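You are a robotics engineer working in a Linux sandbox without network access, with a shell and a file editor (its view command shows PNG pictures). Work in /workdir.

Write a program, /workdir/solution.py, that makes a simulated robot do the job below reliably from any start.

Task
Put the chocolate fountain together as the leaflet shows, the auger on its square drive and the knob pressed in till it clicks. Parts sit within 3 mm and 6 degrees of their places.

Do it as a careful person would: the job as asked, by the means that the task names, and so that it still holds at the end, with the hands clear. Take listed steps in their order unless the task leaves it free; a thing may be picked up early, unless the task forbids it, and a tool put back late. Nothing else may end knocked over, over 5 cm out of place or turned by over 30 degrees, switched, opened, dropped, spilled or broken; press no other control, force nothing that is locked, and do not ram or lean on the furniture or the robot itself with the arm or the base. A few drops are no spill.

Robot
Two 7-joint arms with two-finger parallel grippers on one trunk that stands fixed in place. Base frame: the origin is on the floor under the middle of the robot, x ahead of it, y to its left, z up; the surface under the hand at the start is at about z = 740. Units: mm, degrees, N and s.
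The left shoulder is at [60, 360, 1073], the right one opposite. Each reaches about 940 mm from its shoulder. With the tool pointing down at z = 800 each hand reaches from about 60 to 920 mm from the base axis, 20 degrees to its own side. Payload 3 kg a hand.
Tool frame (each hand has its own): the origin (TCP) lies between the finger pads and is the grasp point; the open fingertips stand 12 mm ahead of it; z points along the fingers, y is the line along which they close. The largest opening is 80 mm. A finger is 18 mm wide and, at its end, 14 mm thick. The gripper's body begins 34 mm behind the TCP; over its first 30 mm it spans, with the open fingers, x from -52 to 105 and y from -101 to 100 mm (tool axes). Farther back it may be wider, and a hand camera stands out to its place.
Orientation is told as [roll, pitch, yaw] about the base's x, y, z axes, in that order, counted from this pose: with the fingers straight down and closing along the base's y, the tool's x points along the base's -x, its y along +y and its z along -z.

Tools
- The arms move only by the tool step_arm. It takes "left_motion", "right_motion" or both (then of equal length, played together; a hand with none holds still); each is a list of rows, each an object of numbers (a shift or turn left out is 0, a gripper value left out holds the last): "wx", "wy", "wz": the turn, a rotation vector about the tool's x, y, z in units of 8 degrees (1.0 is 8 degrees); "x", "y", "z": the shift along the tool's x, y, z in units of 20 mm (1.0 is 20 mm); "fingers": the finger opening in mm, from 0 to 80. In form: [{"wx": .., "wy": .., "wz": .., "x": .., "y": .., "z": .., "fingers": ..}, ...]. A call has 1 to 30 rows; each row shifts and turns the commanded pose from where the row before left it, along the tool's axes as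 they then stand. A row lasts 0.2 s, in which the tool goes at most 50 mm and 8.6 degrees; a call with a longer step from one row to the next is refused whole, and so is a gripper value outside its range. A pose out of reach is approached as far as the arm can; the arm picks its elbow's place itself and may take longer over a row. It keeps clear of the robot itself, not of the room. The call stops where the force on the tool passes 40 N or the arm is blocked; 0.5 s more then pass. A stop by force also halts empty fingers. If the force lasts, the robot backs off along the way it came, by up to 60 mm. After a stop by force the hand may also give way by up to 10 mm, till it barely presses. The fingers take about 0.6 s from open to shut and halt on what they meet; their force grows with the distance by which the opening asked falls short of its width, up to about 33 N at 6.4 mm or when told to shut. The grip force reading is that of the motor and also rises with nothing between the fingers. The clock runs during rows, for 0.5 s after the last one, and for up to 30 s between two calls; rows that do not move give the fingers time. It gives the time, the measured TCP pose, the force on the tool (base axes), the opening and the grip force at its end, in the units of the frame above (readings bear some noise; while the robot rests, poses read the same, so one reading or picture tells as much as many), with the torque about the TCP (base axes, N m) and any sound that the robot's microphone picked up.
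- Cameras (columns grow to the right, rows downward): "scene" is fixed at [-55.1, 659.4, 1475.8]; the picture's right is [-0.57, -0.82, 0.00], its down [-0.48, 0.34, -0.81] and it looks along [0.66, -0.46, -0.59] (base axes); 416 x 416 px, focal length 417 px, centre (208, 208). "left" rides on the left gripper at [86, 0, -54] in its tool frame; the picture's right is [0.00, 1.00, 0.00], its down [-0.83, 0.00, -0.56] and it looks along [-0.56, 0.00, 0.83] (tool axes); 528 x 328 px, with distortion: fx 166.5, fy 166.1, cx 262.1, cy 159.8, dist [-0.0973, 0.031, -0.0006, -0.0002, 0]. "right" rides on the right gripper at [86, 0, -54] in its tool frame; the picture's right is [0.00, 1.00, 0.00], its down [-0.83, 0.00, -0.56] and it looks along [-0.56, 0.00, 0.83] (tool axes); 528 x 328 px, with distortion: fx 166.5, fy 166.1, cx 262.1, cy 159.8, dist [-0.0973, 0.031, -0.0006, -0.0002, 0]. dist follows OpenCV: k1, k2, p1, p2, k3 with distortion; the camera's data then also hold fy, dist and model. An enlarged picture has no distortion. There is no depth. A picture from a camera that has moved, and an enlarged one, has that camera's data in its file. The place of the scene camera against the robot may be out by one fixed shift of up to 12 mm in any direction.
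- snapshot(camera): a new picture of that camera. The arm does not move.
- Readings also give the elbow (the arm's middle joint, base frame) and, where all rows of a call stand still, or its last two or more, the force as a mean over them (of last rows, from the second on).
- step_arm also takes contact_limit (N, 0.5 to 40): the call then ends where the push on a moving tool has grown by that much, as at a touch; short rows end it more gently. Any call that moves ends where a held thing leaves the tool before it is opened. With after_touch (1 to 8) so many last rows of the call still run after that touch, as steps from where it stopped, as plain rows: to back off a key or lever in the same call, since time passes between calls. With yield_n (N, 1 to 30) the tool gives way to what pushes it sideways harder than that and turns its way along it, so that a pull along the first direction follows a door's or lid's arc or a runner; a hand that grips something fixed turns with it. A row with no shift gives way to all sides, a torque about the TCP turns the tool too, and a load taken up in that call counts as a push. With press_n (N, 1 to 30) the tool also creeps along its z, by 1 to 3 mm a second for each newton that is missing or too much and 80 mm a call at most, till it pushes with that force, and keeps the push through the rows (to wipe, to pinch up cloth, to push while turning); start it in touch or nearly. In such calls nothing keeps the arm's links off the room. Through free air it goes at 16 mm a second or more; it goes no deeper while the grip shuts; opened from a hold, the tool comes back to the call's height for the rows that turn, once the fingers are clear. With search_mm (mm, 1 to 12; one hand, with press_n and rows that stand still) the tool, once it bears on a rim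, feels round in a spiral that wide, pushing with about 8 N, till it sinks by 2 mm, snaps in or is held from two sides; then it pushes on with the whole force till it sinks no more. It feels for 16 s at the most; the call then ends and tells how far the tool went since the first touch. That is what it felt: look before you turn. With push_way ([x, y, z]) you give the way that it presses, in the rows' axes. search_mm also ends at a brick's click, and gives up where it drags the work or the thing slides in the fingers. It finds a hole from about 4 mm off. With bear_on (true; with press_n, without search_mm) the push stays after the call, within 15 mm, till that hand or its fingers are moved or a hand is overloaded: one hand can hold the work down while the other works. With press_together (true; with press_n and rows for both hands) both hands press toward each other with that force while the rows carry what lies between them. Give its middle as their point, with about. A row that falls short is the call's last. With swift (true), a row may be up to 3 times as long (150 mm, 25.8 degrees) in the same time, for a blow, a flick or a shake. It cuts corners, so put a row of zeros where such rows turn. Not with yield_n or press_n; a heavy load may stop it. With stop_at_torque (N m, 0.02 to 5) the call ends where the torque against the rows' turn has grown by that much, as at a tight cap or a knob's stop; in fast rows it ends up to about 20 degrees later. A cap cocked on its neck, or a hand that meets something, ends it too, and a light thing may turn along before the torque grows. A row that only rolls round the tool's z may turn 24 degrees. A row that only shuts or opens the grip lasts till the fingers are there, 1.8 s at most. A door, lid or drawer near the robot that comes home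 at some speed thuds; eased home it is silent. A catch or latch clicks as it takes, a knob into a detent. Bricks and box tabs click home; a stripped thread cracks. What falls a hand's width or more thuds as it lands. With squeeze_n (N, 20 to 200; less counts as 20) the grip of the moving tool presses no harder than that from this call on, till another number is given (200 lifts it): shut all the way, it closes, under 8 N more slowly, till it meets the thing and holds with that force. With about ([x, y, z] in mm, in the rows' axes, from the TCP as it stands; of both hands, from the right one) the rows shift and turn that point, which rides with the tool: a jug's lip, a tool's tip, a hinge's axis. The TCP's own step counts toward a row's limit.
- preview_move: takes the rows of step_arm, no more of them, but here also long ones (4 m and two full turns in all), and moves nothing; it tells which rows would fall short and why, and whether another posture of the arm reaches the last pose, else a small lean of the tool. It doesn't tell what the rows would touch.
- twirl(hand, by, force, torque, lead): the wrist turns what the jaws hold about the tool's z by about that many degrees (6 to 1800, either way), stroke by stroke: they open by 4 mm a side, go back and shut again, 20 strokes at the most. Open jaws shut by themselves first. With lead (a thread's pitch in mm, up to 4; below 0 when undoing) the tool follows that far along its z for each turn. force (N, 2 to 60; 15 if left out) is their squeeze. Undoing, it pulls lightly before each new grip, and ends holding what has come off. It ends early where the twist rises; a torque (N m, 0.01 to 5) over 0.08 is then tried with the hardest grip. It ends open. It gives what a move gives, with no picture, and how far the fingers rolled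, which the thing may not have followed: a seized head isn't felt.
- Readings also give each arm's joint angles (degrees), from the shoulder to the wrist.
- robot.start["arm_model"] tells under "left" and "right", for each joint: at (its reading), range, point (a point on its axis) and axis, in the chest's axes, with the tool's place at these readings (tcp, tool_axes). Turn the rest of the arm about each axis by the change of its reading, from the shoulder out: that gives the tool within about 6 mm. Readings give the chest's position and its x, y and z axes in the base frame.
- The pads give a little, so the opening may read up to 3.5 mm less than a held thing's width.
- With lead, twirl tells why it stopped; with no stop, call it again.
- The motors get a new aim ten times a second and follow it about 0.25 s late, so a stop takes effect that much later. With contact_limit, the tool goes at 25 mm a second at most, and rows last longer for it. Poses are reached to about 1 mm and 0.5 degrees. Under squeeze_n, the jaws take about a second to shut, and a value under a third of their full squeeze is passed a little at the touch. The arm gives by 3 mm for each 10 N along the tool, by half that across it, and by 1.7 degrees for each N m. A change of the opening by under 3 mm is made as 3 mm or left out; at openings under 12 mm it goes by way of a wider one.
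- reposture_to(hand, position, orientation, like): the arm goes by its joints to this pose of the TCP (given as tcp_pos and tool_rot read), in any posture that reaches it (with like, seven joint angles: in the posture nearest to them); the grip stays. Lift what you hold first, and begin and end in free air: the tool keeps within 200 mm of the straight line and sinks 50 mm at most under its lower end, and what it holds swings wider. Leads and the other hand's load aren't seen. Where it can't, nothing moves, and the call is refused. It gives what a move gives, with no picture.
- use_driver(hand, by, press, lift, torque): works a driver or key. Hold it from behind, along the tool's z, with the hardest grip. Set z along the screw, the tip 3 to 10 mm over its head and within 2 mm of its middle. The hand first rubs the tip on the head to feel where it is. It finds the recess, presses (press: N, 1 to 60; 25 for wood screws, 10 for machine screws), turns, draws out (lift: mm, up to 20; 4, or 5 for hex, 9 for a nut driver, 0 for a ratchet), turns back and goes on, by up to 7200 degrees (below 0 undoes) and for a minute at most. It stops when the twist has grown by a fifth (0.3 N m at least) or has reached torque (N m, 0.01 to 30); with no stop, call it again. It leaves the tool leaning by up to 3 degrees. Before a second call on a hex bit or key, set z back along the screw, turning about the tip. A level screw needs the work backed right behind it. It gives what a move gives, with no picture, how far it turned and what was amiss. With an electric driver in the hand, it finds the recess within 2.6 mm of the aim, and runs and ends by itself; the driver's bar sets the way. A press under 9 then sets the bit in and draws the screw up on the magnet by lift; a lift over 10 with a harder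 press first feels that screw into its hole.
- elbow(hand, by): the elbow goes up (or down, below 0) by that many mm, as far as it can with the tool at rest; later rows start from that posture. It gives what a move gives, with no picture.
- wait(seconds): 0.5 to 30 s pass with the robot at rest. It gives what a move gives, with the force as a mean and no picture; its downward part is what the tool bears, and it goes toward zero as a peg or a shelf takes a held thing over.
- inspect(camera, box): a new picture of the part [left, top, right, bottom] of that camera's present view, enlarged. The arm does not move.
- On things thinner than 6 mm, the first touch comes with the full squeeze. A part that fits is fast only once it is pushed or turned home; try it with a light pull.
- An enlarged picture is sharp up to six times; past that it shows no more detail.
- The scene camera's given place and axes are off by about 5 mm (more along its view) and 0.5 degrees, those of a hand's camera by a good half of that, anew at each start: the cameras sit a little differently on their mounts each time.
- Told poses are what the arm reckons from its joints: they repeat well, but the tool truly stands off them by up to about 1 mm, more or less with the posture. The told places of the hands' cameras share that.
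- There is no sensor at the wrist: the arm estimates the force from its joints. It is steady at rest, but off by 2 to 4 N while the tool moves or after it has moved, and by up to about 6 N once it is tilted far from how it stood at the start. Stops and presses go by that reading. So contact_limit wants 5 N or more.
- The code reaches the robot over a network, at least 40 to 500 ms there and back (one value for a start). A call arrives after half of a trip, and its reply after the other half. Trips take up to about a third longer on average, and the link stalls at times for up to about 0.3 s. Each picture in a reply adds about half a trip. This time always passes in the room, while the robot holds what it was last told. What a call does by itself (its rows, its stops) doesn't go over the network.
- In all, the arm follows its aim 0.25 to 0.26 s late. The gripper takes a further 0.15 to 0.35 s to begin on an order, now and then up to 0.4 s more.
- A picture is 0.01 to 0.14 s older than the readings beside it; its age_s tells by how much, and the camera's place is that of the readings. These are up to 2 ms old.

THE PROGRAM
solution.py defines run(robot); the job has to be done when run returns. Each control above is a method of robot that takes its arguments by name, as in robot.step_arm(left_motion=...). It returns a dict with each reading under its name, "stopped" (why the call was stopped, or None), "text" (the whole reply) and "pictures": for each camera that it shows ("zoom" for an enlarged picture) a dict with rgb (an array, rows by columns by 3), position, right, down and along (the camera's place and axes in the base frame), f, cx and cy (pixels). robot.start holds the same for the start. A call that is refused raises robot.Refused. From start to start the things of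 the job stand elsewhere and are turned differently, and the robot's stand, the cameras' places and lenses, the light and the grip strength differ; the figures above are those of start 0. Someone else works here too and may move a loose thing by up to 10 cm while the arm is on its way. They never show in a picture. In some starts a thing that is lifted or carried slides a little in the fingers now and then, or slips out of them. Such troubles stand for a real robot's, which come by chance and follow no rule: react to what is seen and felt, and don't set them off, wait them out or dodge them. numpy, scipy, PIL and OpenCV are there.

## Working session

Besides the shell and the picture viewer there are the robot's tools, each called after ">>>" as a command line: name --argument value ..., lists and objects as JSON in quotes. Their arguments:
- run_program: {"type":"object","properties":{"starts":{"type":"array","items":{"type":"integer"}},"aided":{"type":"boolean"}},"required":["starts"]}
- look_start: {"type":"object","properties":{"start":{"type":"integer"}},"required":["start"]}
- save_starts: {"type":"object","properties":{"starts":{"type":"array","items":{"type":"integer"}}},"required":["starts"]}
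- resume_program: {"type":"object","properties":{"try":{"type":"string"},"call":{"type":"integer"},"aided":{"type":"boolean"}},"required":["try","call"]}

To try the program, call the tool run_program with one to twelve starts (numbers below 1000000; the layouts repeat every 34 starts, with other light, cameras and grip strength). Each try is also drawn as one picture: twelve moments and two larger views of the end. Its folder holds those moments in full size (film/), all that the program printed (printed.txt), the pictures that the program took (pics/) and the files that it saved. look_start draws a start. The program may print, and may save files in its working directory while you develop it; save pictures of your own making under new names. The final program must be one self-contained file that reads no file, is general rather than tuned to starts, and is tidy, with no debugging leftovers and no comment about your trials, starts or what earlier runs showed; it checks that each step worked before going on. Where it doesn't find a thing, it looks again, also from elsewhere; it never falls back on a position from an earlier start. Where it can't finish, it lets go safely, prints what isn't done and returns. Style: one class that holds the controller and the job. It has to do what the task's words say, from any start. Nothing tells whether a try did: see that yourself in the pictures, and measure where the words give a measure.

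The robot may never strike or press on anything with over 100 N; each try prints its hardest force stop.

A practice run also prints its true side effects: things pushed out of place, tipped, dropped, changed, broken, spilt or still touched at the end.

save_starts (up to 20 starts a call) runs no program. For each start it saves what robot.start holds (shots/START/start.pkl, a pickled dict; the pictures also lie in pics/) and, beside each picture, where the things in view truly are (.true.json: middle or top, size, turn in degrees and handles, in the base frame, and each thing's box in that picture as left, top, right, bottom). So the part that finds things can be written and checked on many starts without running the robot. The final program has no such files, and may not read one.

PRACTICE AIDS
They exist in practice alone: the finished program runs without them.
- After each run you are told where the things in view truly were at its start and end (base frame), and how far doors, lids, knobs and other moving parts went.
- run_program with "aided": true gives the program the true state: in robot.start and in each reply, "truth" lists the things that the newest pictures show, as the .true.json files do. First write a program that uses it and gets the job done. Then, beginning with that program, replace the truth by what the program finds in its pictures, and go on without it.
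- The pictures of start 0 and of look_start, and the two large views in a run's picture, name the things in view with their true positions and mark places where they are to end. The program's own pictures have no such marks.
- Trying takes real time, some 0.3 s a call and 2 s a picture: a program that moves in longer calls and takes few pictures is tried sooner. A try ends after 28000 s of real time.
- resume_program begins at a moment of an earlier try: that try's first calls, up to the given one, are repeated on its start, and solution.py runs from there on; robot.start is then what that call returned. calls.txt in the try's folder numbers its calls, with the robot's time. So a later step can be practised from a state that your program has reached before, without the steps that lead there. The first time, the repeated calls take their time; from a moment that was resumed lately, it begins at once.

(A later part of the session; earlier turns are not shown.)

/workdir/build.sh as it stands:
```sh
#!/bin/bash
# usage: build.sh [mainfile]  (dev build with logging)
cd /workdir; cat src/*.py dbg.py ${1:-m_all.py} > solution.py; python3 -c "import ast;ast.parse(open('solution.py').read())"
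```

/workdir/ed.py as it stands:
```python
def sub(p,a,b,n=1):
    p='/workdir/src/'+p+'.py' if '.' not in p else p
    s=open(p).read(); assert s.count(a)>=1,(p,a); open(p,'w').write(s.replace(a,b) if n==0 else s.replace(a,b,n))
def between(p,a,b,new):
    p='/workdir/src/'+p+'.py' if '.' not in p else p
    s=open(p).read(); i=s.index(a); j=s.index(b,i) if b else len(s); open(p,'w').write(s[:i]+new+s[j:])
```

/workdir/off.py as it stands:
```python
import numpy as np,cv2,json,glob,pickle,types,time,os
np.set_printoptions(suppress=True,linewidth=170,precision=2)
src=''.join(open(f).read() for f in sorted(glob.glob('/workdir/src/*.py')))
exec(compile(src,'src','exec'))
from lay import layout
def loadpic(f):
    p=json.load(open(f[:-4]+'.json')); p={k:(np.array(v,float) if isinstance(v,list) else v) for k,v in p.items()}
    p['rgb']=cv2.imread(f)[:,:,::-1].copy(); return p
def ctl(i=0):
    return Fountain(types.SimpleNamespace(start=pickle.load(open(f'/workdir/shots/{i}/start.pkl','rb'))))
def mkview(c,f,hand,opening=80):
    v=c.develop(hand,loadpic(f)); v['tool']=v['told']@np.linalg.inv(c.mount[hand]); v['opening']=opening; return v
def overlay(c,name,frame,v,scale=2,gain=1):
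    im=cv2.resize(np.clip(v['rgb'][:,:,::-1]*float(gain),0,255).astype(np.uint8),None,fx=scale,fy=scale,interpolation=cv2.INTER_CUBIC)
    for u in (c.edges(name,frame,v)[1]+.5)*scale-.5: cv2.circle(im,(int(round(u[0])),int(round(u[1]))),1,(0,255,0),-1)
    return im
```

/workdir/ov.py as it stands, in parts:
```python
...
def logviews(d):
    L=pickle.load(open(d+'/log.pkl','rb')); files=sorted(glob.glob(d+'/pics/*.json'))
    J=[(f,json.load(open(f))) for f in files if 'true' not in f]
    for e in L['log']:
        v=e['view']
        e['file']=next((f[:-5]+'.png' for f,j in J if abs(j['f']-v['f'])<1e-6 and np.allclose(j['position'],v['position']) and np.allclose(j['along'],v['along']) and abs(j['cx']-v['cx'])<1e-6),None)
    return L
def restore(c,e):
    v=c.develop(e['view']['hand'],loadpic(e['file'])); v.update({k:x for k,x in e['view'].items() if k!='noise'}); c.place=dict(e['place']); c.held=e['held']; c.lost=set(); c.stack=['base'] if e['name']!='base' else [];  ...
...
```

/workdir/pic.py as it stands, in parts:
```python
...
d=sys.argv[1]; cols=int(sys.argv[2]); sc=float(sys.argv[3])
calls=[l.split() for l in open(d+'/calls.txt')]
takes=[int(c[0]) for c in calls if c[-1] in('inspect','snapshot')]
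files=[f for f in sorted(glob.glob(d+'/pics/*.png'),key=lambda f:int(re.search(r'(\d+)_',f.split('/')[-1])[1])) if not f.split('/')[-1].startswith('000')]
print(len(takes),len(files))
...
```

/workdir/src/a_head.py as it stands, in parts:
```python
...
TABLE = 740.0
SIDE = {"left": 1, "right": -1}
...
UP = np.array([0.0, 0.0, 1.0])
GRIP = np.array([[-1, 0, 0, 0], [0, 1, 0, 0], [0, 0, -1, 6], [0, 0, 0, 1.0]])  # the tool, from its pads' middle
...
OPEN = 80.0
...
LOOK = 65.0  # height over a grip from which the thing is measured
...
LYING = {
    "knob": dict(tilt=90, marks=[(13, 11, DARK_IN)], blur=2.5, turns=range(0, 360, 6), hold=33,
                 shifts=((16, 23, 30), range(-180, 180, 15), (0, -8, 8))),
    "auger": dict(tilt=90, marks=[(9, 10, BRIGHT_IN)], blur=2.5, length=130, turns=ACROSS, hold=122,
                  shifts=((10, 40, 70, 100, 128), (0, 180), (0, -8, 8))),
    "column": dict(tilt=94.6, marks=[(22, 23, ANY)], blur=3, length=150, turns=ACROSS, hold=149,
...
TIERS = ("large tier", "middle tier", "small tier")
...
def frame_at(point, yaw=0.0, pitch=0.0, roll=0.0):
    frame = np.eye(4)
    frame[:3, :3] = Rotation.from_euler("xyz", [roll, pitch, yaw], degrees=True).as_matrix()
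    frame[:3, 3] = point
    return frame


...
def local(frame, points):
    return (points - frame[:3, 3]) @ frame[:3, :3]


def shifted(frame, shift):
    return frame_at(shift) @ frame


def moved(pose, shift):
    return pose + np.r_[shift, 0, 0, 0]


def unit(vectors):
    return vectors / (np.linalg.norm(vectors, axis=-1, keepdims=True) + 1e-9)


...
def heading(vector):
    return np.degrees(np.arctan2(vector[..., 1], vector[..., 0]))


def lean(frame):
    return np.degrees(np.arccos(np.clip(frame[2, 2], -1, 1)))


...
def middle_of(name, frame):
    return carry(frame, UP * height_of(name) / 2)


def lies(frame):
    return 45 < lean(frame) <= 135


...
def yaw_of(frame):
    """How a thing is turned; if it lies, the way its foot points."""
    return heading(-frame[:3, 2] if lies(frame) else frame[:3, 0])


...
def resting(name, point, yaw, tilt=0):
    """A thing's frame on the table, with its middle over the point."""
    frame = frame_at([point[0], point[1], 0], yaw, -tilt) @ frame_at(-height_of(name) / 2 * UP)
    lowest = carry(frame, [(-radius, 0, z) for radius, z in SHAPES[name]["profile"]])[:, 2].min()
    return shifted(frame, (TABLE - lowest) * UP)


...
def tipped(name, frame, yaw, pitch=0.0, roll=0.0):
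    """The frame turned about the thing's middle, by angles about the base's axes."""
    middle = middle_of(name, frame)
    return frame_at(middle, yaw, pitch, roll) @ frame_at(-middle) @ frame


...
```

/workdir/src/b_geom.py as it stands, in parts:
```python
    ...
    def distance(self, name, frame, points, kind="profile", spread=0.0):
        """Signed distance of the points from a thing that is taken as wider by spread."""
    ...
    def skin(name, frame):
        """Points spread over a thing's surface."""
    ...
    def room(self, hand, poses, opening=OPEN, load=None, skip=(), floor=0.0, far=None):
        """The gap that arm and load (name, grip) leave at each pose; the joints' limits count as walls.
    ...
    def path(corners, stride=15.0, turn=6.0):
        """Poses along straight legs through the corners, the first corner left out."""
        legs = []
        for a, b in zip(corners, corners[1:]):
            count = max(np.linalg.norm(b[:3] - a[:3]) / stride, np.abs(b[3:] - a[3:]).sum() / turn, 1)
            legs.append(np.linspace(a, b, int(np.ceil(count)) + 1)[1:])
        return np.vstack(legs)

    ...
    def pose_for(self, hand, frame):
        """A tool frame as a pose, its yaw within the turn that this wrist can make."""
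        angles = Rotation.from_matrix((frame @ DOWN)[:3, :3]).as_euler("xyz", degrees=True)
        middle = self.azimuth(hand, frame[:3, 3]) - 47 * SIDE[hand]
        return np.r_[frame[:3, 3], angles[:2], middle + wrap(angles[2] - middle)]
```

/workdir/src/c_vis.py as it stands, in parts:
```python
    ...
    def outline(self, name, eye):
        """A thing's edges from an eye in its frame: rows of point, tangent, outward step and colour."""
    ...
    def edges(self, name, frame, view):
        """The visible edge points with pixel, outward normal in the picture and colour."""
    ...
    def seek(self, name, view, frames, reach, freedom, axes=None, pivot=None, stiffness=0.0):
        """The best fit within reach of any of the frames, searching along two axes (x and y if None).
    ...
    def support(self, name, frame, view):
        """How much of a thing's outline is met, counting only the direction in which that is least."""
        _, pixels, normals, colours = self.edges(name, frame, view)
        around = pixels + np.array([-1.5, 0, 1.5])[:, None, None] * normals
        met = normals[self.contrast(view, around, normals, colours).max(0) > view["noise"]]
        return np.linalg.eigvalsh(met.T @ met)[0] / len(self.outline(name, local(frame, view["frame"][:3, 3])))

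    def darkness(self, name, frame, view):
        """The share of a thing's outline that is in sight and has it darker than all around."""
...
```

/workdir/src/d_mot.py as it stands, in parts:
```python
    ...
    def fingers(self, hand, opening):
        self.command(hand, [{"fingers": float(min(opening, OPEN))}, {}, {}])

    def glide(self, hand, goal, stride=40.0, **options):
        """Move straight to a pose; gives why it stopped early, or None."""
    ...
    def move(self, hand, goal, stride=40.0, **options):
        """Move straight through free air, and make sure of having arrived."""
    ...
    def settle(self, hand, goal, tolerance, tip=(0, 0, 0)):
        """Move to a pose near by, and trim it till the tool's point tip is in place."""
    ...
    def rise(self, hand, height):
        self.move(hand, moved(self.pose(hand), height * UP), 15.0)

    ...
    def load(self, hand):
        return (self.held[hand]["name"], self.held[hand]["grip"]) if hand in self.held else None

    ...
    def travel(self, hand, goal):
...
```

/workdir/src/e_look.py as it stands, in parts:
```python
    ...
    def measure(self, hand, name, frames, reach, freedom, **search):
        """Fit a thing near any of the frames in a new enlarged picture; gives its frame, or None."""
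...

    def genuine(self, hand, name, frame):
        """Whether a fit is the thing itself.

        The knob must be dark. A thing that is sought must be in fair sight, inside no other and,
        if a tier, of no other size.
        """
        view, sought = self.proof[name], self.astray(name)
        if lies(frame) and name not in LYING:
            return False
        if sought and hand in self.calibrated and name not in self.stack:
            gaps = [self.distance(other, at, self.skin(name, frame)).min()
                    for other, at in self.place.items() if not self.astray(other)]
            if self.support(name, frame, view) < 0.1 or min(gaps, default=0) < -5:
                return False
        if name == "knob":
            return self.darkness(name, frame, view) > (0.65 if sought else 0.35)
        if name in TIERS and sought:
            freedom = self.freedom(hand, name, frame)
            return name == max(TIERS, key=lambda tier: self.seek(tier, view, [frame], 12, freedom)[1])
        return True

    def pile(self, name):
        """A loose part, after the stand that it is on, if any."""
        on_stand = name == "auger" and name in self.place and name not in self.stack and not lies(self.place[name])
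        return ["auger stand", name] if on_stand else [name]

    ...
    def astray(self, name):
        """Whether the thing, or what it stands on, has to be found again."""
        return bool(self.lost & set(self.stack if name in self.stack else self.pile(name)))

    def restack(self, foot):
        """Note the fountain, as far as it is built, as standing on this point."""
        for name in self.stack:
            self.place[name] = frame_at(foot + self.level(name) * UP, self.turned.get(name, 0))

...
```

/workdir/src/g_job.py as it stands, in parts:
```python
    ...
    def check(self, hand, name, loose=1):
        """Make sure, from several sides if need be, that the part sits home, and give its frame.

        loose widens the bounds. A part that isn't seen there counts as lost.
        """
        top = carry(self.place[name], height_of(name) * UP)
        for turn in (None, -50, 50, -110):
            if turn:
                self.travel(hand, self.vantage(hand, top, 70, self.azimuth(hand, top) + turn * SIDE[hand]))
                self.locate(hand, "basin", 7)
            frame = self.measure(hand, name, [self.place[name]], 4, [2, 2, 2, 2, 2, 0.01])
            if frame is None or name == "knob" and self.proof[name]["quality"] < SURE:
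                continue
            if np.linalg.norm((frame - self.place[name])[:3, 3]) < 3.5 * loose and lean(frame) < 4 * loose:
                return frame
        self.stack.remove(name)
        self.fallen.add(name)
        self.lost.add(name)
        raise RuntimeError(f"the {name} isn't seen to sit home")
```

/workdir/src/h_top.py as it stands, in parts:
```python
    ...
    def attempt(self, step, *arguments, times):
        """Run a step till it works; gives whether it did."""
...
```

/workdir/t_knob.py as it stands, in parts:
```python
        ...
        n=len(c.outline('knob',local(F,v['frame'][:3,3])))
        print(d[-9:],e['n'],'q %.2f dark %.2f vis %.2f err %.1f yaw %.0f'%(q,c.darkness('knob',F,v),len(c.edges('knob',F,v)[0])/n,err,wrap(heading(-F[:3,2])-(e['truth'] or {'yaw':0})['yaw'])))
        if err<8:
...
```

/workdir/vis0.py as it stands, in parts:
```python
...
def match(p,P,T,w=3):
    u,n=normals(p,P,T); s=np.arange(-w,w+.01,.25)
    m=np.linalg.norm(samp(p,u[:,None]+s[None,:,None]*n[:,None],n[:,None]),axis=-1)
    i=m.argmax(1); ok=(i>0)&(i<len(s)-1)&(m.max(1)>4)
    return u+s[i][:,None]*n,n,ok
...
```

View /tmp/m111.png

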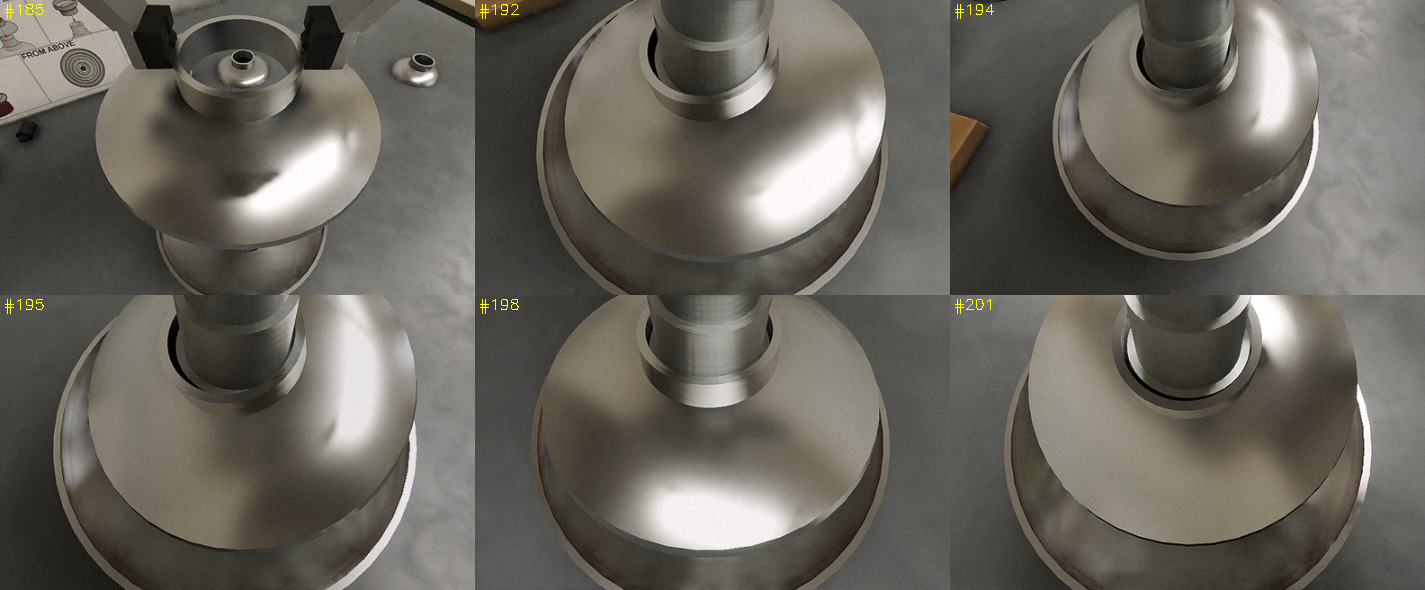

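View /tmp/m115.png

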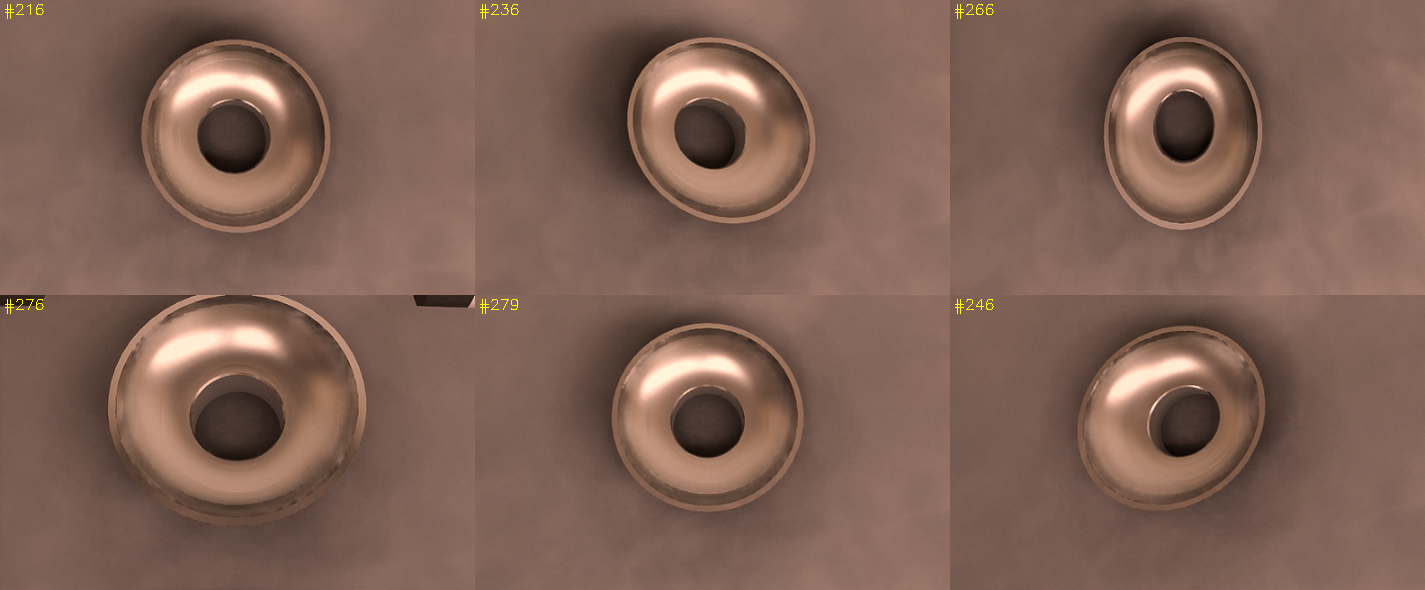

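```bash
cd /workdir; cat > outc.py <<'E'
import glob,re,sys,numpy as np
for d in sorted(glob.glob('runs/0[12]*/log.txt')):
    L=open(d).read().split('\n'); emu=False
    pr=open(d.replace('log.txt','printed.txt')).read()
    for i,l in enumerate(L):
        if l.startswith('EMU'): emu=True
        m=re.match(r'!! \w+ the (.*) slipped',l)
        if not m: continue
        n=m[1]; z=None
        for k in L[i-8:i][::-1]:
            if 'left the' in k or 'the h' in k or 'STOP' in k:
                z=re.search(r'\[(.*?)\]',k)[1].split(); break
        t=next((re.search(r'seek .*? [lr] q\S+ \[(.*?)\].*truth d\[(.*?)\] yaw \S+ tilt (\S+)',k) for k in L[i:] if f'seek {n} ' in k and 'truth' in k),None)
        zz=float(t[1].split()[2])-float(t[2].split()[2]) if t else None
        print(d[5:-8],'EMU' if emu else 'nat',n,'at',z and [round(float(v)) for v in z],'-> tilt',t and t[3],'z~',zz and round(zz), 'OK' if 'put together' in pr else 'FAIL'); emu=False
E
python3 outc.py | awk '{print}' | sort -k3,4 | cut -c1-120; python3 - <<'E'
import glob
print(len(glob.glob('/workdir/runs/0[12]*/log.txt')))
E
```

```text
022_start23 EMU auger at [650, 17, 984] -> tilt 90 z~ 675 FAIL
022_start48 EMU auger at [784, 139, 926] -> tilt 0 z~ 762 FAIL
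022_start49 EMU auger at [606, -19, 963] -> tilt 86 z~ 755 FAIL
022_start51 EMU auger at [641, 128, 964] -> tilt 86 z~ 755 FAIL
022_start53 EMU auger at [625, 53, 968] -> tilt 90 z~ 697 FAIL
023_start56 nat auger at [699, 486, 883] -> tilt 90 z~ 675 OK
029_start115 nat auger at [770, 50, 928] -> tilt 0 z~ 762 FAIL
016_start0 nat basin at [583, 274, 846] -> tilt 0 z~ 740 FAIL
016_start6 nat basin at [585, 175, 804] -> tilt 0 z~ 740 FAIL
020_start45 nat basin at [471, 372, 802] -> tilt 0 z~ 740 FAIL
021_start41 nat basin at [531, 281, 810] -> tilt 0 z~ 740 OK
022_start18 EMU basin at [579, 278, 899] -> tilt 0 z~ 740 OK
022_start19 EMU basin at [487, 250, 809] -> tilt 0 z~ 740 FAIL
022_start20 EMU basin at [604, -48, 869] -> tilt 14 z~ 750 FAIL
022_start21 EMU basin at [612, 135, 915] -> tilt 19 z~ 753 FAIL
022_start22 EMU basin at [638, -38, 869] -> tilt 0 z~ 790 FAIL
022_start49 EMU basin at [632, 104, 893] -> tilt 0 z~ 740 FAIL
022_start50 EMU basin at [562, 141, 871] -> tilt 22 z~ 791 FAIL
023_start54 EMU basin at [564, 23, 868] -> tilt 18 z~ 753 OK
023_start55 EMU basin at [631, 193, 908] -> tilt 18 z~ 754 OK
023_start56 EMU basin at [561, 1, 865] -> tilt 0 z~ 740 OK
023_start57 EMU basin at [638, -53, 869] -> tilt 0 z~ 740 FAIL
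023_start68 EMU basin at [614, 144, 893] -> tilt 16 z~ 753 OK
023_start69 EMU basin at [638, -69, 869] -> tilt 17 z~ 754 FAIL
025_start75 nat basin at [531, 282, 800] -> tilt 0 z~ 740 OK
025_start91 nat basin at [539, 190, 892] -> tilt 0 z~ 740 OK
022_start48 EMU column at [681, -18, 1143] -> tilt 95 z~ 679 FAIL
029_start111 nat column at [615, -211, 933] -> tilt 0 z~ 740 FAIL
022_start19 EMU crown at [671, 217, 981] -> tilt 180 z~ 740 FAIL
025_start73 nat crown at [829, -76, 920] -> tilt 67 z~ 753 FAIL
027_start78 EMU crown at [795, 208, 1011] -> tilt 0 z~ 740 OK
027_start78 EMU crown at [802, 198, 1010] -> tilt 0 z~ 740 OK
027_start78 EMU crown at [808, 211, 1012] -> tilt 0 z~ 740 OK
027_start79 EMU crown at [714, 330, 1009] -> tilt 180 z~ 741 OK
027_start79 EMU crown at [726, 333, 1009] -> tilt 0 z~ 740 OK
027_start80 EMU crown at [775, 164, 983] -> tilt 180 z~ 742 FAIL
027_start81 EMU crown at [616, 466, 1012] -> tilt 0 z~ 740 OK
027_start81 EMU crown at [638, 489, 983] -> tilt 0 z~ 740 OK
027_start81 EMU crown at [792, 438, 1010] -> tilt 180 z~ 741 OK
027_start82 EMU crown at [712, -35, 990] -> tilt 0 z~ 740 OK
027_start82 EMU crown at [718, -26, 967] -> tilt 0 z~ 740 OK
027_start82 EMU crown at [823, -94, 1014] -> tilt 0 z~ 740 OK
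027_start83 EMU crown at [723, -57, 957] -> tilt 180 z~ 742 OK
028_start105 nat crown at [612, 231, 952] -> tilt 0 z~ 740 OK
028_start105 nat crown at [761, 186, 896] -> tilt 67 z~ 752 OK
028_start86 nat crown at [792, 261, 896] -> tilt 0 z~ 740 OK
029_start116 nat crown at [763, -37, 803] -> tilt 0 z~ 740 OK
020_start39 nat knob at [582, 113, 1022] -> tilt 90 z~ 751 OK
021_start41 nat knob at [439, 2, 783] -> tilt 90 z~ 751 OK
021_start41 nat knob at [480, 157, 805] -> tilt 90 z~ 751 OK
022_start18 EMU knob at [644, 220, 1035] -> tilt 90 z~ 751 OK
022_start52 EMU knob at [634, 218, 915] -> tilt 90 z~ 751 OK
023_start54 nat knob at [718, 440, 756] -> tilt 90 z~ 751 OK
028_start86 nat knob at [642, 157, 1063] -> tilt 90 z~ 751 OK
028_start86 nat knob at [825, 294, 798] -> tilt 90 z~ 751 OK
029_start109 nat knob at [479, 156, 844] -> tilt 90 z~ 751 OK
029_start110 nat knob at [654, 127, 1066] -> tilt 90 z~ 751 FAIL
022_start18 EMU large tier at [534, -205, 986] -> tilt 0 z~ 740 OK
022_start19 EMU large tier at [507, -156, 813] -> tilt 0 z~ 740 FAIL
022_start22 EMU large tier at [635, -40, 1018] -> tilt 180 z~ 740 FAIL
022_start23 EMU large tier at [602, -90, 1018] -> tilt 164 z~ 747 FAIL
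022_start52 EMU large tier at [534, -205, 986] -> tilt 0 z~ 740 OK
023_start68 nat large tier at [475, -110, 810] -> tilt 0 z~ 740 OK
027_start80 nat large tier at [614, 3, 988] -> tilt 0 z~ 740 FAIL
029_start111 nat large tier at [485, -95, 816] -> tilt 0 z~ 740 FAIL
013_start0 nat middle tier at [765, -271, 812] -> tilt None z~ None FAIL
020_start39 nat middle tier at [795, -232, 812] -> tilt 0 z~ 740 OK
020_start44 nat middle tier at [842, -289, 890] -> tilt 0 z~ 740 OK
021_start14 nat middle tier at [891, -248, 813] -> tilt 0 z~ 740 OK
021_start15 nat middle tier at [760, -284, 927] -> tilt 0 z~ 740 OK
022_start52 EMU middle tier at [623, 0, 1017] -> tilt 0 z~ 872 OK
023_start56 nat middle tier at [920, -284, 997] -> tilt 0 z~ 740 OK
025_start73 nat middle tier at [796, -230, 1017] -> tilt 0 z~ 740 FAIL
027_start79 nat middle tier at [878, -140, 954] -> tilt 0 z~ 740 OK
020_start43 nat small tier at [582, -254, 892] -> tilt 0 z~ 740 OK
021_start14 nat small tier at [566, -256, 873] -> tilt 0 z~ 740 OK
021_start15 nat small tier at [597, -451, 814] -> tilt 0 z~ 740 OK
021_start41 nat small tier at [868, -32, 812] -> tilt 0 z~ 740 OK
021_start45 nat small tier at [512, 119, 1006] -> tilt 0 z~ 908 FAIL
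022_start18 EMU small tier at [628, -388, 1018] -> tilt 0 z~ 740 OK
022_start19 EMU small tier at [681, -360, 1019] -> tilt 0 z~ 740 FAIL
022_start52 EMU small tier at [629, -388, 901] -> tilt 0 z~ 740 OK
025_start72 nat small tier at [719, -461, 983] -> tilt 0 z~ 740 OK
029_start110 nat small tier at [531, -366, 814] -> tilt 0 z~ 740 FAIL
029_start114 nat small tier at [604, 27, 1043] -> tilt 0 z~ 740 OK
029_start115 nat small tier at [624, -270, 1017] -> tilt 180 z~ 741 FAIL
029_start118 nat small tier at [423, -105, 1016] -> tilt 0 z~ 740 OK
100
```

```bash
cd /workdir; cat mkres.py; cat m_emu3.py; ls runs; cat t_plan.py | head -40
```

```text
# mkres.py rundir mainfile : build with the state that this run ended in
import sys,pickle,numpy as np,subprocess,glob
S=pickle.load(open(sys.argv[1]+'/log.pkl','rb'))['state']
P=pickle.load(open('/workdir/shots/%s/start.pkl'%sys.argv[1].split('start')[-1],'rb'))
def pl(x):
    if isinstance(x,dict): return {k:pl(v) for k,v in x.items()}
    if isinstance(x,np.ndarray): return x.tolist()
    if isinstance(x,(list,set,tuple)): return [pl(v) for v in x]
    if isinstance(x,np.generic): return x.item()
    return x
for p in P['pictures'].values(): p['rgb']=None
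P={k:v for k,v in P.items() if k not in('text','truth')}
open('/tmp/m_res.py','w').write('STATE=%r\nSTART=%r\n'%(pl(S),pl(P))+'''
_init=Fountain.__init__
def _init2(self,robot):
    now=robot.start
    for p in START['pictures'].values(): p['rgb']=np.zeros((328,528,3),np.uint8)
    robot.start=START; _init(self,robot); self.reading=now
    for h in SIDE: self.yaw[h]=self.pose_for(h,self.tool(h))[5]
Fountain.__init__=_init2
'''+open(sys.argv[2]).read())
subprocess.run(['/workdir/build.sh','/tmp/m_res.py'])
def _main(c):
    rng = np.random.default_rng(int(abs(sum(c.robot.start['left_tcp_pos'])) * 1000))
    _SLIP['ctl'] = c
    _SLIP['crown'] = ('up', rng.uniform(120, 200))
    _SLIP['again'] = [('up', rng.uniform(150, 230)) for _ in range(2)]
    c.build()
002_start1
005_start0
006_start0
007_start0
008_start0
009_start1
009_start10
009_start11
009_start12
009_start2
009_start3
009_start4
009_start5
009_start6
009_start7
009_start8
009_start9
010_start0
010_start2
011_start0
012_start0
012_start5
013_start0
013_start5
014_start5
015_start5
016_start0
016_start1
016_start2
016_start3
016_start4
016_start6
017_start0
017_start1
017_start12
017_start2
017_start3
017_start6
018_start4
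019_start16
019_start6
020_start34
020_start35
020_start36
020_start37
020_start39
020_start41
020_start42
020_start43
020_start44
020_start45
020_start46
020_start47
021_start13
021_start14
021_start15
021_start17
021_start41
021_start45
022_start18
022_start19
022_start20
022_start21
022_start22
022_start23
022_start48
022_start49
022_start50
022_start51
022_start52
022_start53
023_start54
023_start55
023_start56
023_start57
023_start68
023_start69
024_start55
025_start70
025_start71
025_start72
025_start73
025_start74
025_start75
025_start76
025_start77
025_start89
025_start91
026_start89
027_start78
027_start79
027_start80
027_start81
027_start82
027_start83
028_start102
028_start103
028_start104
028_start105
028_start106
028_start107
028_start84
028_start85
028_start86
028_start87
028_start88
028_start90
029_start108
029_start109
029_start110
029_start111
029_start112
029_start113
029_start114
029_start115
029_start116
029_start117
029_start118
029_start119
from off import *
import sys
def setup(i):
    c=ctl(i); T=layout(i); c.turned['base']=T['base']['yaw']
    if 'auger stand' not in T: T['auger stand']=T['auger']
    for n,t in T.items():
        if n=='auger': continue
        ce=np.array(t['centre'],float)
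        if n=='leaflet': c.place[n]=frame_at([ce[0]-96,ce[1],TABLE])
        else: c.keep(n,resting(n,ce,t['yaw'],90*(n=='knob')))
    c.place['auger']=c.on_stand(0)
    if 'leaflet' not in c.place: c.place['leaflet']=frame_at([855,T.get('knob stand',{'centre':[0,360]})['centre'][1]-60,TABLE])
    c.lost=set()
    return c
if __name__=='__main__':
  for i in range(25):
    c=setup(i); out=[]; t=time.time()
    for n in STEPS:
        if n not in c.place: out.append(n+' ?'); c.stack.append(n); c.restack(c.place['base'][:3,3]); continue
        p=c.plan(n)
        out.append(f"{n[:3]} {p['hand'][0]}{p['pose'][4]:.0f}/{p['pose'][5]:.0f} m{p['merit']:.0f}" if p else n[:3]+' NONE')
        c.stack.append(n); c.restack(c.place['base'][:3,3])
    print(i,' | '.join(out),'%.0fs'%(time.time()-t))
```

```bash
cd /workdir; cat > t_110.py <<'E'
from t_refit import *
d='runs/029_start110'; L=logviews(d); c=ctl(8)
S=L['state']; c.place=dict(S['place']); c.stack=list(S['stack']); c.lost=set(); c.turned=S['turned']; c.fallen={'knob'}
c.place['knob']=resting('knob',[838.7,87.6],-91,90)
for k in ('auger stand','leaflet','knob stand','base'): print(k,c.place[k][:3,3],yaw_of(c.place[k]))
for f in (c.plan,c.plan_shift):
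    p=f('knob'); print(p and (p['hand'],p['pose'],p['merit'],p['width'],p['opening'],c.room(p['hand'],p['pose'],p['opening'],skip=['knob'],floor=20)))
for e in L['log']:
    if e['name']=='knob' and e['n']>318 and e['q']>0.58:
        v=restore(c,e); c.stack=list(S['stack']); c.place.pop('knob',None)
        n=len(c.edges('knob',e['F'],v)[0]); tot=len(c.outline('knob',local(e['F'],v['frame'][:3,3])))
        err=np.linalg.norm(middle_of('knob',e['F'])-e['truth']['centre'])
        gaps={o:round(float(c.distance(o,at,c.skin('knob',e['F'])).min())) for o,at in c.place.items()}
        o=min(gaps,key=gaps.get)
        print(e['n'],'q%.2f'%e['q'],'err %.0f'%err,'z',e['F'][2,3].round(),'dark %.2f'%c.darkness('knob',e['F'],v),'vis %.2f'%(n/tot),'sup %.2f'%c.support('knob',e['F'],v),o,gaps[o])
E
python3 t_110.py | head -70
```

```text
auger stand [789.04 130.48 740.  ] 175.99273164487718
leaflet [853.1  286.31 740.  ] -1.0978636402338895
knob stand [766.3 345.6 740. ] 89.9709113595955
base [647.71 -50.66 740.52] 61.044403338964614
None
('left', array([835.32,  87.87, 762.03,   8.  , -24.  , -16.  ]), np.float64(-11.48722973729327), 40, 58, array([5.47]))
320 q0.85 err 1 z 751.0 dark 0.49 vis 0.59 sup 0.27 auger stand -1
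330 q0.59 err 54 z 751.0 dark 0.49 vis 1.00 sup 0.23 auger stand 9
338 q0.88 err 0 z 751.0 dark 0.47 vis 0.58 sup 0.24 auger stand 0
351 q0.91 err 0 z 751.0 dark 0.51 vis 0.55 sup 0.20 auger stand 0
354 q0.59 err 209 z 771.0 dark 0.85 vis 1.00 sup 0.35 leaflet -1
356 q0.61 err 218 z 801.0 dark 0.91 vis 1.00 sup 0.36 leaflet 35
366 q0.90 err 0 z 751.0 dark 0.57 vis 0.70 sup 0.29 auger stand 0
367 q0.70 err 91 z 751.0 dark 0.00 vis 0.48 sup 0.13 auger stand -10
377 q0.72 err 2 z 751.0 dark 0.63 vis 0.71 sup 0.25 auger stand 1
386 q0.70 err 193 z 751.0 dark 0.00 vis 0.28 sup 0.01 base -12
388 q0.78 err 1 z 751.0 dark 0.55 vis 0.61 sup 0.26 auger stand -2
391 q0.70 err 190 z 771.0 dark 0.00 vis 0.28 sup 0.00 base -18
398 q0.67 err 50 z 751.0 dark 0.49 vis 0.66 sup 0.17 auger stand -8
399 q0.60 err 92 z 751.0 dark 0.00 vis 0.61 sup 0.19 auger stand -8
413 q0.62 err 1 z 751.0 dark 0.62 vis 0.71 sup 0.29 auger stand 1
415 q0.61 err 26 z 771.0 dark 0.51 vis 1.00 sup 0.15 auger stand 2
426 q0.72 err 57 z 751.0 dark 0.14 vis 0.61 sup 0.22 auger stand -8
440 q0.76 err 2 z 751.0 dark 0.44 vis 0.78 sup 0.30 leaflet 2
442 q0.70 err 187 z 751.0 dark 0.00 vis 0.27 sup 0.00 base -22
450 q0.78 err 274 z 751.0 dark 0.00 vis 0.46 sup 0.15 knob stand -9
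462 q0.70 err 750 z 751.0 dark 0.00 vis 0.28 sup 0.00 tub -22
470 q0.69 err 319 z 751.0 dark 0.41 vis 0.51 sup 0.18 base 110
471 q0.89 err 0 z 751.0 dark 0.59 vis 0.64 sup 0.25 auger stand 0
473 q0.62 err 198 z 771.0 dark 0.35 vis 0.35 sup 0.11 leaflet -9
475 q0.68 err 185 z 801.0 dark 0.34 vis 0.34 sup 0.10 leaflet 34
476 q0.60 err 183 z 831.0 dark 0.32 vis 0.36 sup 0.07 knob stand 69
482 q0.69 err 1 z 751.0 dark 0.56 vis 0.61 sup 0.28 auger stand -1
491 q0.83 err 1 z 751.0 dark 0.55 vis 0.60 sup 0.28 auger stand -1
498 q0.84 err 0 z 751.0 dark 0.54 vis 0.64 sup 0.21 auger stand 0
510 q0.62 err 956 z 751.0 dark 0.40 vis 0.44 sup 0.06 base 110
513 q0.75 err 908 z 801.0 dark 0.34 vis 0.40 sup 0.03 auger 110
533 q0.84 err 1 z 751.0 dark 0.50 vis 0.58 sup 0.25 auger stand -1
543 q0.95 err 0 z 751.0 dark 0.46 vis 0.49 sup 0.19 auger stand 0
548 q0.61 err 202 z 801.0 dark 0.88 vis 1.00 sup 0.39 knob stand 35
560 q0.60 err 6 z 751.0 dark 0.65 vis 0.76 sup 0.21 leaflet 2
561 q0.87 err 0 z 751.0 dark 0.60 vis 0.72 sup 0.27 auger stand 0
568 q0.93 err 1 z 751.0 dark 0.46 vis 0.46 sup 0.16 auger stand 0
570 q0.96 err 0 z 751.0 dark 0.39 vis 0.55 sup 0.23 auger stand 0
573 q0.93 err 0 z 751.0 dark 0.34 vis 0.46 sup 0.17 auger stand 0
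576 q0.78 err 0 z 751.0 dark 0.61 vis 0.80 sup 0.31 auger stand 0
588 q0.66 err 1 z 751.0 dark 0.65 vis 0.72 sup 0.26 auger stand 1
597 q0.94 err 0 z 751.0 dark 0.46 vis 0.49 sup 0.19 auger stand 0
600 q0.78 err 1 z 751.0 dark 0.29 vis 0.42 sup 0.11 auger stand 1
603 q0.72 err 0 z 751.0 dark 0.60 vis 0.80 sup 0.32 auger stand 0
604 q0.59 err 39 z 751.0 dark 0.27 vis 0.75 sup 0.22 auger stand -1
619 q0.84 err 0 z 751.0 dark 0.51 vis 0.61 sup 0.22 auger stand 0
633 q0.96 err 0 z 751.0 dark 0.51 vis 0.54 sup 0.19 auger stand 0
635 q0.72 err 6 z 751.0 dark 0.48 vis 0.53 sup 0.15 auger stand 0
650 q0.86 err 1 z 751.0 dark 0.51 vis 0.59 sup 0.26 auger stand -1
653 q0.61 err 21 z 771.0 dark 0.48 vis 1.00 sup 0.23 auger stand 1
656 q0.60 err 208 z 831.0 dark 0.60 vis 1.00 sup 0.25 knob stand 64
665 q0.78 err 0 z 751.0 dark 0.40 vis 0.41 sup 0.11 auger stand 0
670 q0.61 err 202 z 801.0 dark 0.88 vis 1.00 sup 0.37 knob stand 35
686 q0.97 err 0 z 751.0 dark 0.57 vis 0.70 sup 0.28 auger stand 0
704 q0.78 err 0 z 751.0 dark 0.49 vis 0.59 sup 0.25 auger stand 0
708 q0.62 err 304 z 831.0 dark 0.16 vis 0.49 sup 0.20 leaflet -6
714 q0.98 err 1 z 751.0 dark 0.51 vis 0.56 sup 0.20 auger stand -1
715 q0.75 err 61 z 751.0 dark 0.00 vis 0.49 sup 0.12 auger stand -8
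716 q0.67 err 91 z 751.0 dark 0.00 vis 0.62 sup 0.16 auger stand -8
717 q0.58 err 209 z 771.0 dark 0.86 vis 1.00 sup 0.35 leaflet -1
719 q0.59 err 218 z 801.0 dark 0.89 vis 1.00 sup 0.36 leaflet 35
729 q0.88 err 0 z 751.0 dark 0.58 vis 0.71 sup 0.30 auger stand 0
738 q0.68 err 2 z 751.0 dark 0.63 vis 0.71 sup 0.26 auger stand 1
747 q0.70 err 195 z 751.0 dark 0.00 vis 0.29 sup 0.00 base -8
```

```bash
cd /workdir; cat > t_dark.py <<'E'
from t_refit import *
from multiprocessing import Pool
def one(d):
    c=ctl(0); out=[]
    for e in logviews(d)['log']:
        if e['name']=='knob' and e['truth'] and e['file'] and e['reach']>=16 and e['q']>0.58:
            v=restore(c,e); c.place.pop('knob',None); c.stack=list(c.place)
            err=np.linalg.norm(middle_of('knob',e['F'])-e['truth']['centre']); sk=c.skin('knob',e['F'])
            gaps={o:float(c.distance(o,at,sk).min()) for o,at in c.place.items()}
            borne=min([sk[:,2].min()-TABLE]+[g for o,g in gaps.items() if o!='leaflet'])
            c.stack=['base']
            out.append((d[5:],e['n'],e['q'],err,c.darkness('knob',e['F'],v),c.support('knob',e['F'],v),min(gaps.values(),default=0),borne,e['F'][2,3],len(gaps)))
    return out
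if __name__=='__main__':
    R=sum(Pool(os.cpu_count()).map(one,[d for d in sorted(glob.glob('runs/02*')) if os.path.exists(d+'/log.pkl')]),[])
    pickle.dump(R,open('/tmp/dark.pkl','wb'))
E
nproc; OMP_NUM_THREADS=1 timeout 570 python3 t_dark.py; python3 - <<'E'
import pickle,numpy as np
R=pickle.load(open('/tmp/dark.pkl','rb')); A=np.array([r[2:] for r in R]); q,err,dk,sup,gap,borne,z,ng=A.T
true=err<12; ok=(sup>=.1)&(gap>=-5)
print(len(A),true.sum())
for nm,t in (('old',ok&(dk>.65)),('old+borne',ok&(dk>.65)&(borne<10)),('sum1.25',ok&(dk+q>1.25)&(dk>.45)&(borne<10)),('sum1.3',ok&(dk+q>1.3)&(dk>.45)&(borne<10)),('or',ok&((dk>.65)|(dk+q>1.3)&(dk>.4))&(borne<10))):
    print(nm,'true acc',(t&true).sum(),'false acc',(t&~true).sum())
t=ok&((dk>.65)|(dk+q>1.25)&(dk>.4))&(borne<10)&~true
for r,k in zip(R,t):
    if k: print(r[0],r[1],np.round(r[2:],2))
E
```

```text
2
213 113
old true acc 77 false acc 18
old+borne true acc 77 false acc 10
sum1.25 true acc 106 false acc 13
sum1.3 true acc 104 false acc 10
or true acc 105 false acc 10
020_start35 21 [ 9.0000e-01  1.2670e+01  9.0000e-01  2.7000e-01  9.5000e+00 -8.4000e+00
  7.4151e+02  1.0000e+01]
020_start44 15 [ 8.5000e-01  1.5120e+01  1.0000e+00  3.6000e-01  4.2680e+01 -1.3420e+01
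  7.3649e+02  8.0000e+00]
020_start46 14 [7.5000e-01 2.2729e+02 5.2000e-01 2.4000e-01 1.0975e+02 1.5000e+00
 7.5141e+02 7.0000e+00]
020_start47 17 [ 7.4000e-01  1.2470e+01  1.0000e+00  3.5000e-01  2.4000e+01 -9.4400e+00
  7.4047e+02  5.0000e+00]
021_start17 16 [6.8000e-01 4.0258e+02 5.7000e-01 1.7000e-01 7.0920e+01 1.3300e+00
 7.5125e+02 8.0000e+00]
021_start17 21 [ 7.6000e-01  6.6845e+02  5.1000e-01  1.4000e-01  1.0975e+02 -7.0000e-01
  7.4921e+02  9.0000e+00]
027_start78 22 [ 8.6000e-01  1.3390e+01  1.0000e+00  3.7000e-01  4.0540e+01 -1.0140e+01
  7.3977e+02  9.0000e+00]
028_start102 30 [ 8.6000e-01  1.3320e+01  1.0000e+00  3.3000e-01  4.9290e+01 -1.1460e+01
  7.3846e+02  1.1000e+01]
029_start109 20 [ 8.4000e-01  1.3700e+01  1.0000e+00  3.5000e-01  1.9750e+01 -9.0000e+00
  7.4091e+02  1.0000e+01]
029_start111 13 [ 8.7000e-01  1.5290e+01  1.0000e+00  3.7000e-01  2.2070e+01 -6.6700e+00
  7.4325e+02  7.0000e+00]
029_start113 36 [ 8.600e-01  1.250e+01  9.300e-01  2.300e-01  5.750e+00 -9.410e+00
  7.405e+02  1.100e+01]
029_start115 15 [ 7.3000e-01  1.3430e+01  1.0000e+00  3.6000e-01  2.3500e+01 -9.9200e+00
  7.3999e+02  4.0000e+00]
029_start118 14 [ 9.200e-01  1.432e+01  1.000e+00  3.500e-01  4.269e+01 -1.211e+01
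  7.378e+02  6.000e+00]
```

```bash
cd /workdir; python3 - <<'E'
from ed import *
between('e_look','    def genuine','    def pile','''    def genuine(self, hand, name, frame):
        """Whether a fit is the thing itself.

        The knob must be dark. A thing that is sought must be in fair sight, rest on something, be
        inside no other and, if a tier, be of no other size.
        """
        view, sought = self.proof[name], self.astray(name)
        if lies(frame) and name not in LYING:
            return False
        if sought and hand in self.calibrated and name not in self.stack:
            skin = self.skin(name, frame)
            gaps = {other: self.distance(other, at, skin).min() for other, at in self.place.items()
                    if not self.astray(other)}
            afloat = min([skin[:, 2].min() - TABLE] + [gaps[other] for other in gaps if other != "leaflet"])
            if self.support(name, frame, view) < 0.1 or afloat > 10 or min(gaps.values(), default=0) < -5:
                return False
        if name == "knob":
            return self.darkness(name, frame, view) > (min(0.65, 1.33 - view["quality"]) if sought else 0.35)
        if name in TIERS and sought:
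            freedom = self.freedom(hand, name, frame)
            return name == max(TIERS, key=lambda tier: self.seek(tier, view, [frame], 12, freedom)[1])
        return True

''')
sub('h_top','''            frame = self.measure(hand, name, [self.place[name]], 4, [2, 2, 2, 2, 2, 0.01])
''','''            frame = self.measure(hand, name, [self.place[name]], 4, [2, 2, 2, 2, 2, 0.01])
''') if 0 else None
E
grep -n 'def check\|def press_knob' src/*.py; cat > t_hung.py <<'E'
from t_refit import *
import re
d='runs/029_start111'; L=logviews(d); c=ctl(9)
S=L['state']; c.trim=S['trim']
calls=[l.split() for l in open(d+'/calls.txt')]
takes=[int(x[0]) for x in calls if x[-1] in('inspect','snapshot')]
files=[f for f in sorted(glob.glob(d+'/pics/*.png'),key=lambda f:int(re.search(r'(\d+)_',f.split('/')[-1])[1])) if not f.split('/')[-1].startswith('000')]
c.place=dict(S['place']); c.stack=['base','basin','auger','column','large tier']; c.lost=set(); c.turned=S['turned']; c.restack(c.place['base'][:3,3])
ims=[]
for n in (192,195,198,201):
    v=mkview(c,files[takes.index(n)],'left'); name='large tier'
    level=shifted(c.place[name],30*UP)
    frames=[tipped(name,level,0,*t) for t in itertools.product((-8,0,8),repeat=2)]
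    F,q=c.seek(name,v,frames,4,[3,3,4,6,6,.01]); print(n,q,middle_of(name,F),lean(F),heading(F[:3,2]))
    print('  seat',c.seek(name,v,[c.place[name]],4,[2,2,2,2,2,.01])[1])
    ims.append(overlay(c,name,F,v,1)[::-1,::-1])
E
python3 t_hung.py; grep -n 'seek large' runs/029_start111/log.txt | sed -n 8,14p | cut -c1-150
```

```text
src/g_job.py:178:    def check(self, hand, name, loose=1):
src/h_top.py:1:    def press_knob(self, hand):
192 0.73125 [499.75 127.31 880.26] 10.326148969636312 26.829853262922395
  seat 0.2737430167597765
195 0.6927710843373494 [500.01 127.06 880.5 ] 10.456681595949503 28.045786648204455
  seat 0.22727272727272727
198 0.8064516129032258 [500.28 127.22 879.8 ] 10.599924504072122 27.18727635113538
  seat 0.13218390804597702
201 0.8285714285714286 [500.08 127.02 880.29] 11.38632329894746 30.261643479284547
  seat 0.3050847457627119
222:  #164 seek large tier l q0.90 [484.5 -95.6 738. ] lean 0.7 yaw 0.0 d [ 0.5  0.5 -2. ] truth d[ 0.4 -1.5 -2. ] yaw -6.0 tilt 0 0.5s
223:  #164 seek large tier l q0.90 [484.5 -95.6 738.2] lean 0.7 yaw 0.0 d [-0.   0.   0.2] truth d[ 0.3 -1.5 -1.8] yaw -6.0 tilt 0 0.1s
229:  #166 seek large tier l q0.10 [ 484.8 -100.7  732.5] lean 3.7 yaw 0.0 d [ 0.4 -5.1 -7.5] truth d[37.8 52.5 -7.6] yaw -6.0 tilt 0 0.1s
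233:  #169 seek large tier l q0.88 [ 447.5 -155.3  737.5] lean 1.1 yaw 0.0 d [-0.5 -1.1 -2.5] truth d[-0.5 -2.  -2.5] yaw -6.0 tilt 0 0.5s
234:  #169 seek large tier l q0.89 [ 447.6 -155.6  737.2] lean 1.3 yaw 0.0 d [ 0.1 -0.2 -0.3] truth d[-0.5 -2.2 -2.9] yaw -6.0 tilt 0 0.2s
240:  #171 seek large tier l q0.83 [ 447.6 -153.8  740.6] lean 0.5 yaw 0.0 d [0.1 1.2 0.6] truth d[-0.3 -0.8  0.6] yaw -6.0 tilt 0 0.1s
245:  #174 seek large tier l q0.87 [ 447.6 -153.7  740.5] lean 0.2 yaw 0.0 d [-0.1  0.1  0.5] truth d[-0.3 -0.7  0.5] yaw -6.0 tilt 0 0.2s
```

```bash
cd /workdir; python3 - <<'E'
from ed import *
sub('g_job','''            if frame is None or name == "knob" and''','''            if frame is None and name in TIERS and self.push_off(hand, name):
                raise RuntimeError(f"the {name} hung on the column")
            if frame is None or name == "knob" and''')
sub('h_top','''    def press_knob(self, hand):''','''    def push_off(self, hand, name):
        """Push a tier by its low side off the column's shoulder above its seat; gives whether it hung there."""
        level = shifted(self.place[name], 30 * UP)
        frames = [tipped(name, level, 0, *tilt) for tilt in itertools.product((-8, 0, 8), repeat=2)]
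        frame = self.measure(hand, name, frames, 4, [3, 3, 4, 6, 6, 0.01])
        if frame is None:
            return False
        rim = min(self.skin(name, frame), key=lambda point: point[2])
        out, poses = unit((rim - frame[:3, 3]) * [1, 1, 0]), []
        for turn, pitch in itertools.product((0, -20, 20, -40, 40), (0, -15)):
            touch = rim + out * (9 * np.cos(np.radians(turn)) + 14 * abs(np.sin(np.radians(turn))))
            poses.append(self.pose_for(hand, frame_at(touch, heading(-out) + turn, pitch) @ GRIP))
        touch = poses[int(np.argmax(np.minimum(self.room(hand, poses, 0), 10)))]
        self.travel(hand, moved(touch, 12 * out + LOOK * UP))
        self.fingers(hand, 0)
        self.settle(hand, moved(touch, 12 * out), 1.0)
        self.glide(hand, moved(touch, -4 * out), 1.5, contact_limit=5)
        self.move(hand, moved(touch, 12 * out + 20 * UP), 15.0)
        self.rise(hand, LOOK)
        self.fingers(hand, OPEN)
        return True

    def press_knob(self, hand):''')
E
cat > /tmp/m_r.py <<'E'
def _main(c):
    c.trim={h:np.array(v) for h,v in STATE['trim'].items()}; c.place={n:np.array(v) for n,v in STATE['place'].items()}
    c.calibrated=set(SIDE); c.lost=set(); c.turned=STATE['turned']; c.stack=['base','basin','auger','column','large tier']; c.restack(c.place['base'][:3,3])
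    print(c.attempt(c.fit,'large tier',times=3))
E
ls shots | tr '\n' ' '; sed -n 189,193p runs/029_start111/calls.txt
```

```text
0 1 10 11 12 13 14 15 16 17 18 19 2 20 21 22 23 24 3 4 5 6 7 8 9 189 361.3 s step_arm
190 363.0 s step_arm
191 364.9 s step_arm
192 365.3 s inspect
193 368.4 s step_arm
```

>>> save_starts --starts '[110,111,115]'

```text
shots/110: start.pkl, pics/000_scene.true.json, pics/000_right.true.json, pics/000_left.true.json
shots/111: start.pkl, pics/000_scene.true.json, pics/000_right.true.json, pics/000_left.true.json
shots/115: start.pkl, pics/000_scene.true.json, pics/000_right.true.json, pics/000_left.true.json
```

```bash
cd /workdir; python3 mkres.py runs/029_start111 /tmp/m_r.py
```

```text
(no output)
```

>>> resume_program --try "029_start111" --call 191 --aided true

```text
start 111: the program ran to its end; ended at 386 s after 11 calls; force stops 0; side effects: none; picture: runs/031_start111/film.png
truly, at the start (base frame, mm): fountain base middle [502.0, 128.0, 778.0], turned 149.0 degrees; fountain basin middle [611.0, 380.0, 757.0], turned 96.0 degrees; auger middle [721.0, 195.0, 837.0], turned -93.0 degrees; fountain column middle [615.0, -211.0, 824.0], turned -91.0 degrees; large fountain tier middle [485.0, -94.0, 756.0], turned -5.0 degrees; middle fountain tier middle [778.0, -34.0, 756.0], turned 5.0 degrees; small fountain tier middle [594.0, -332.0, 756.0], turned -88.0 degrees; fountain crown middle [802.0, 96.0, 753.0], turned 59.0 degrees; crown knob middle [811.0, 363.0, 751.0], turned 159.0 degrees; auger stand middle [721.0, 195.0, 761.0], turned -93.0 degrees; knob stand middle [765.0, 445.0, 750.0], turned -90.0 degrees; leaflet middle [954.0, 370.0, 873.0], turned -90.0 degrees
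truly, at the end (base frame, mm): fountain base middle [502.0, 128.0, 778.0], turned 149.0 degrees; fountain basin middle [502.0, 128.0, 807.0], turned 67.0 degrees; auger middle [502.0, 128.0, 869.0], turned -121.0 degrees; fountain column middle [502.0, 128.0, 878.0], turned -29.0 degrees; large fountain tier middle [502.0, 129.0, 850.0], turned 26.0 degrees; middle fountain tier middle [778.0, -34.0, 756.0], turned 5.0 degrees; small fountain tier middle [594.0, -332.0, 756.0], turned -88.0 degrees; fountain crown middle [802.0, 96.0, 753.0], turned 59.0 degrees; crown knob middle [811.0, 363.0, 751.0], turned 159.0 degrees; auger stand middle [721.0, 195.0, 761.0], turned -93.0 degrees; knob stand middle [765.0, 445.0, 750.0], turned -90.0 degrees; leaflet middle [954.0, 370.0, 873.0], turned -90.0 degrees
MOVED large tier call 8
Trouble: the large tier hung on the column
True
clock 386 calls 11 cpu 2 stack 5 click False
```

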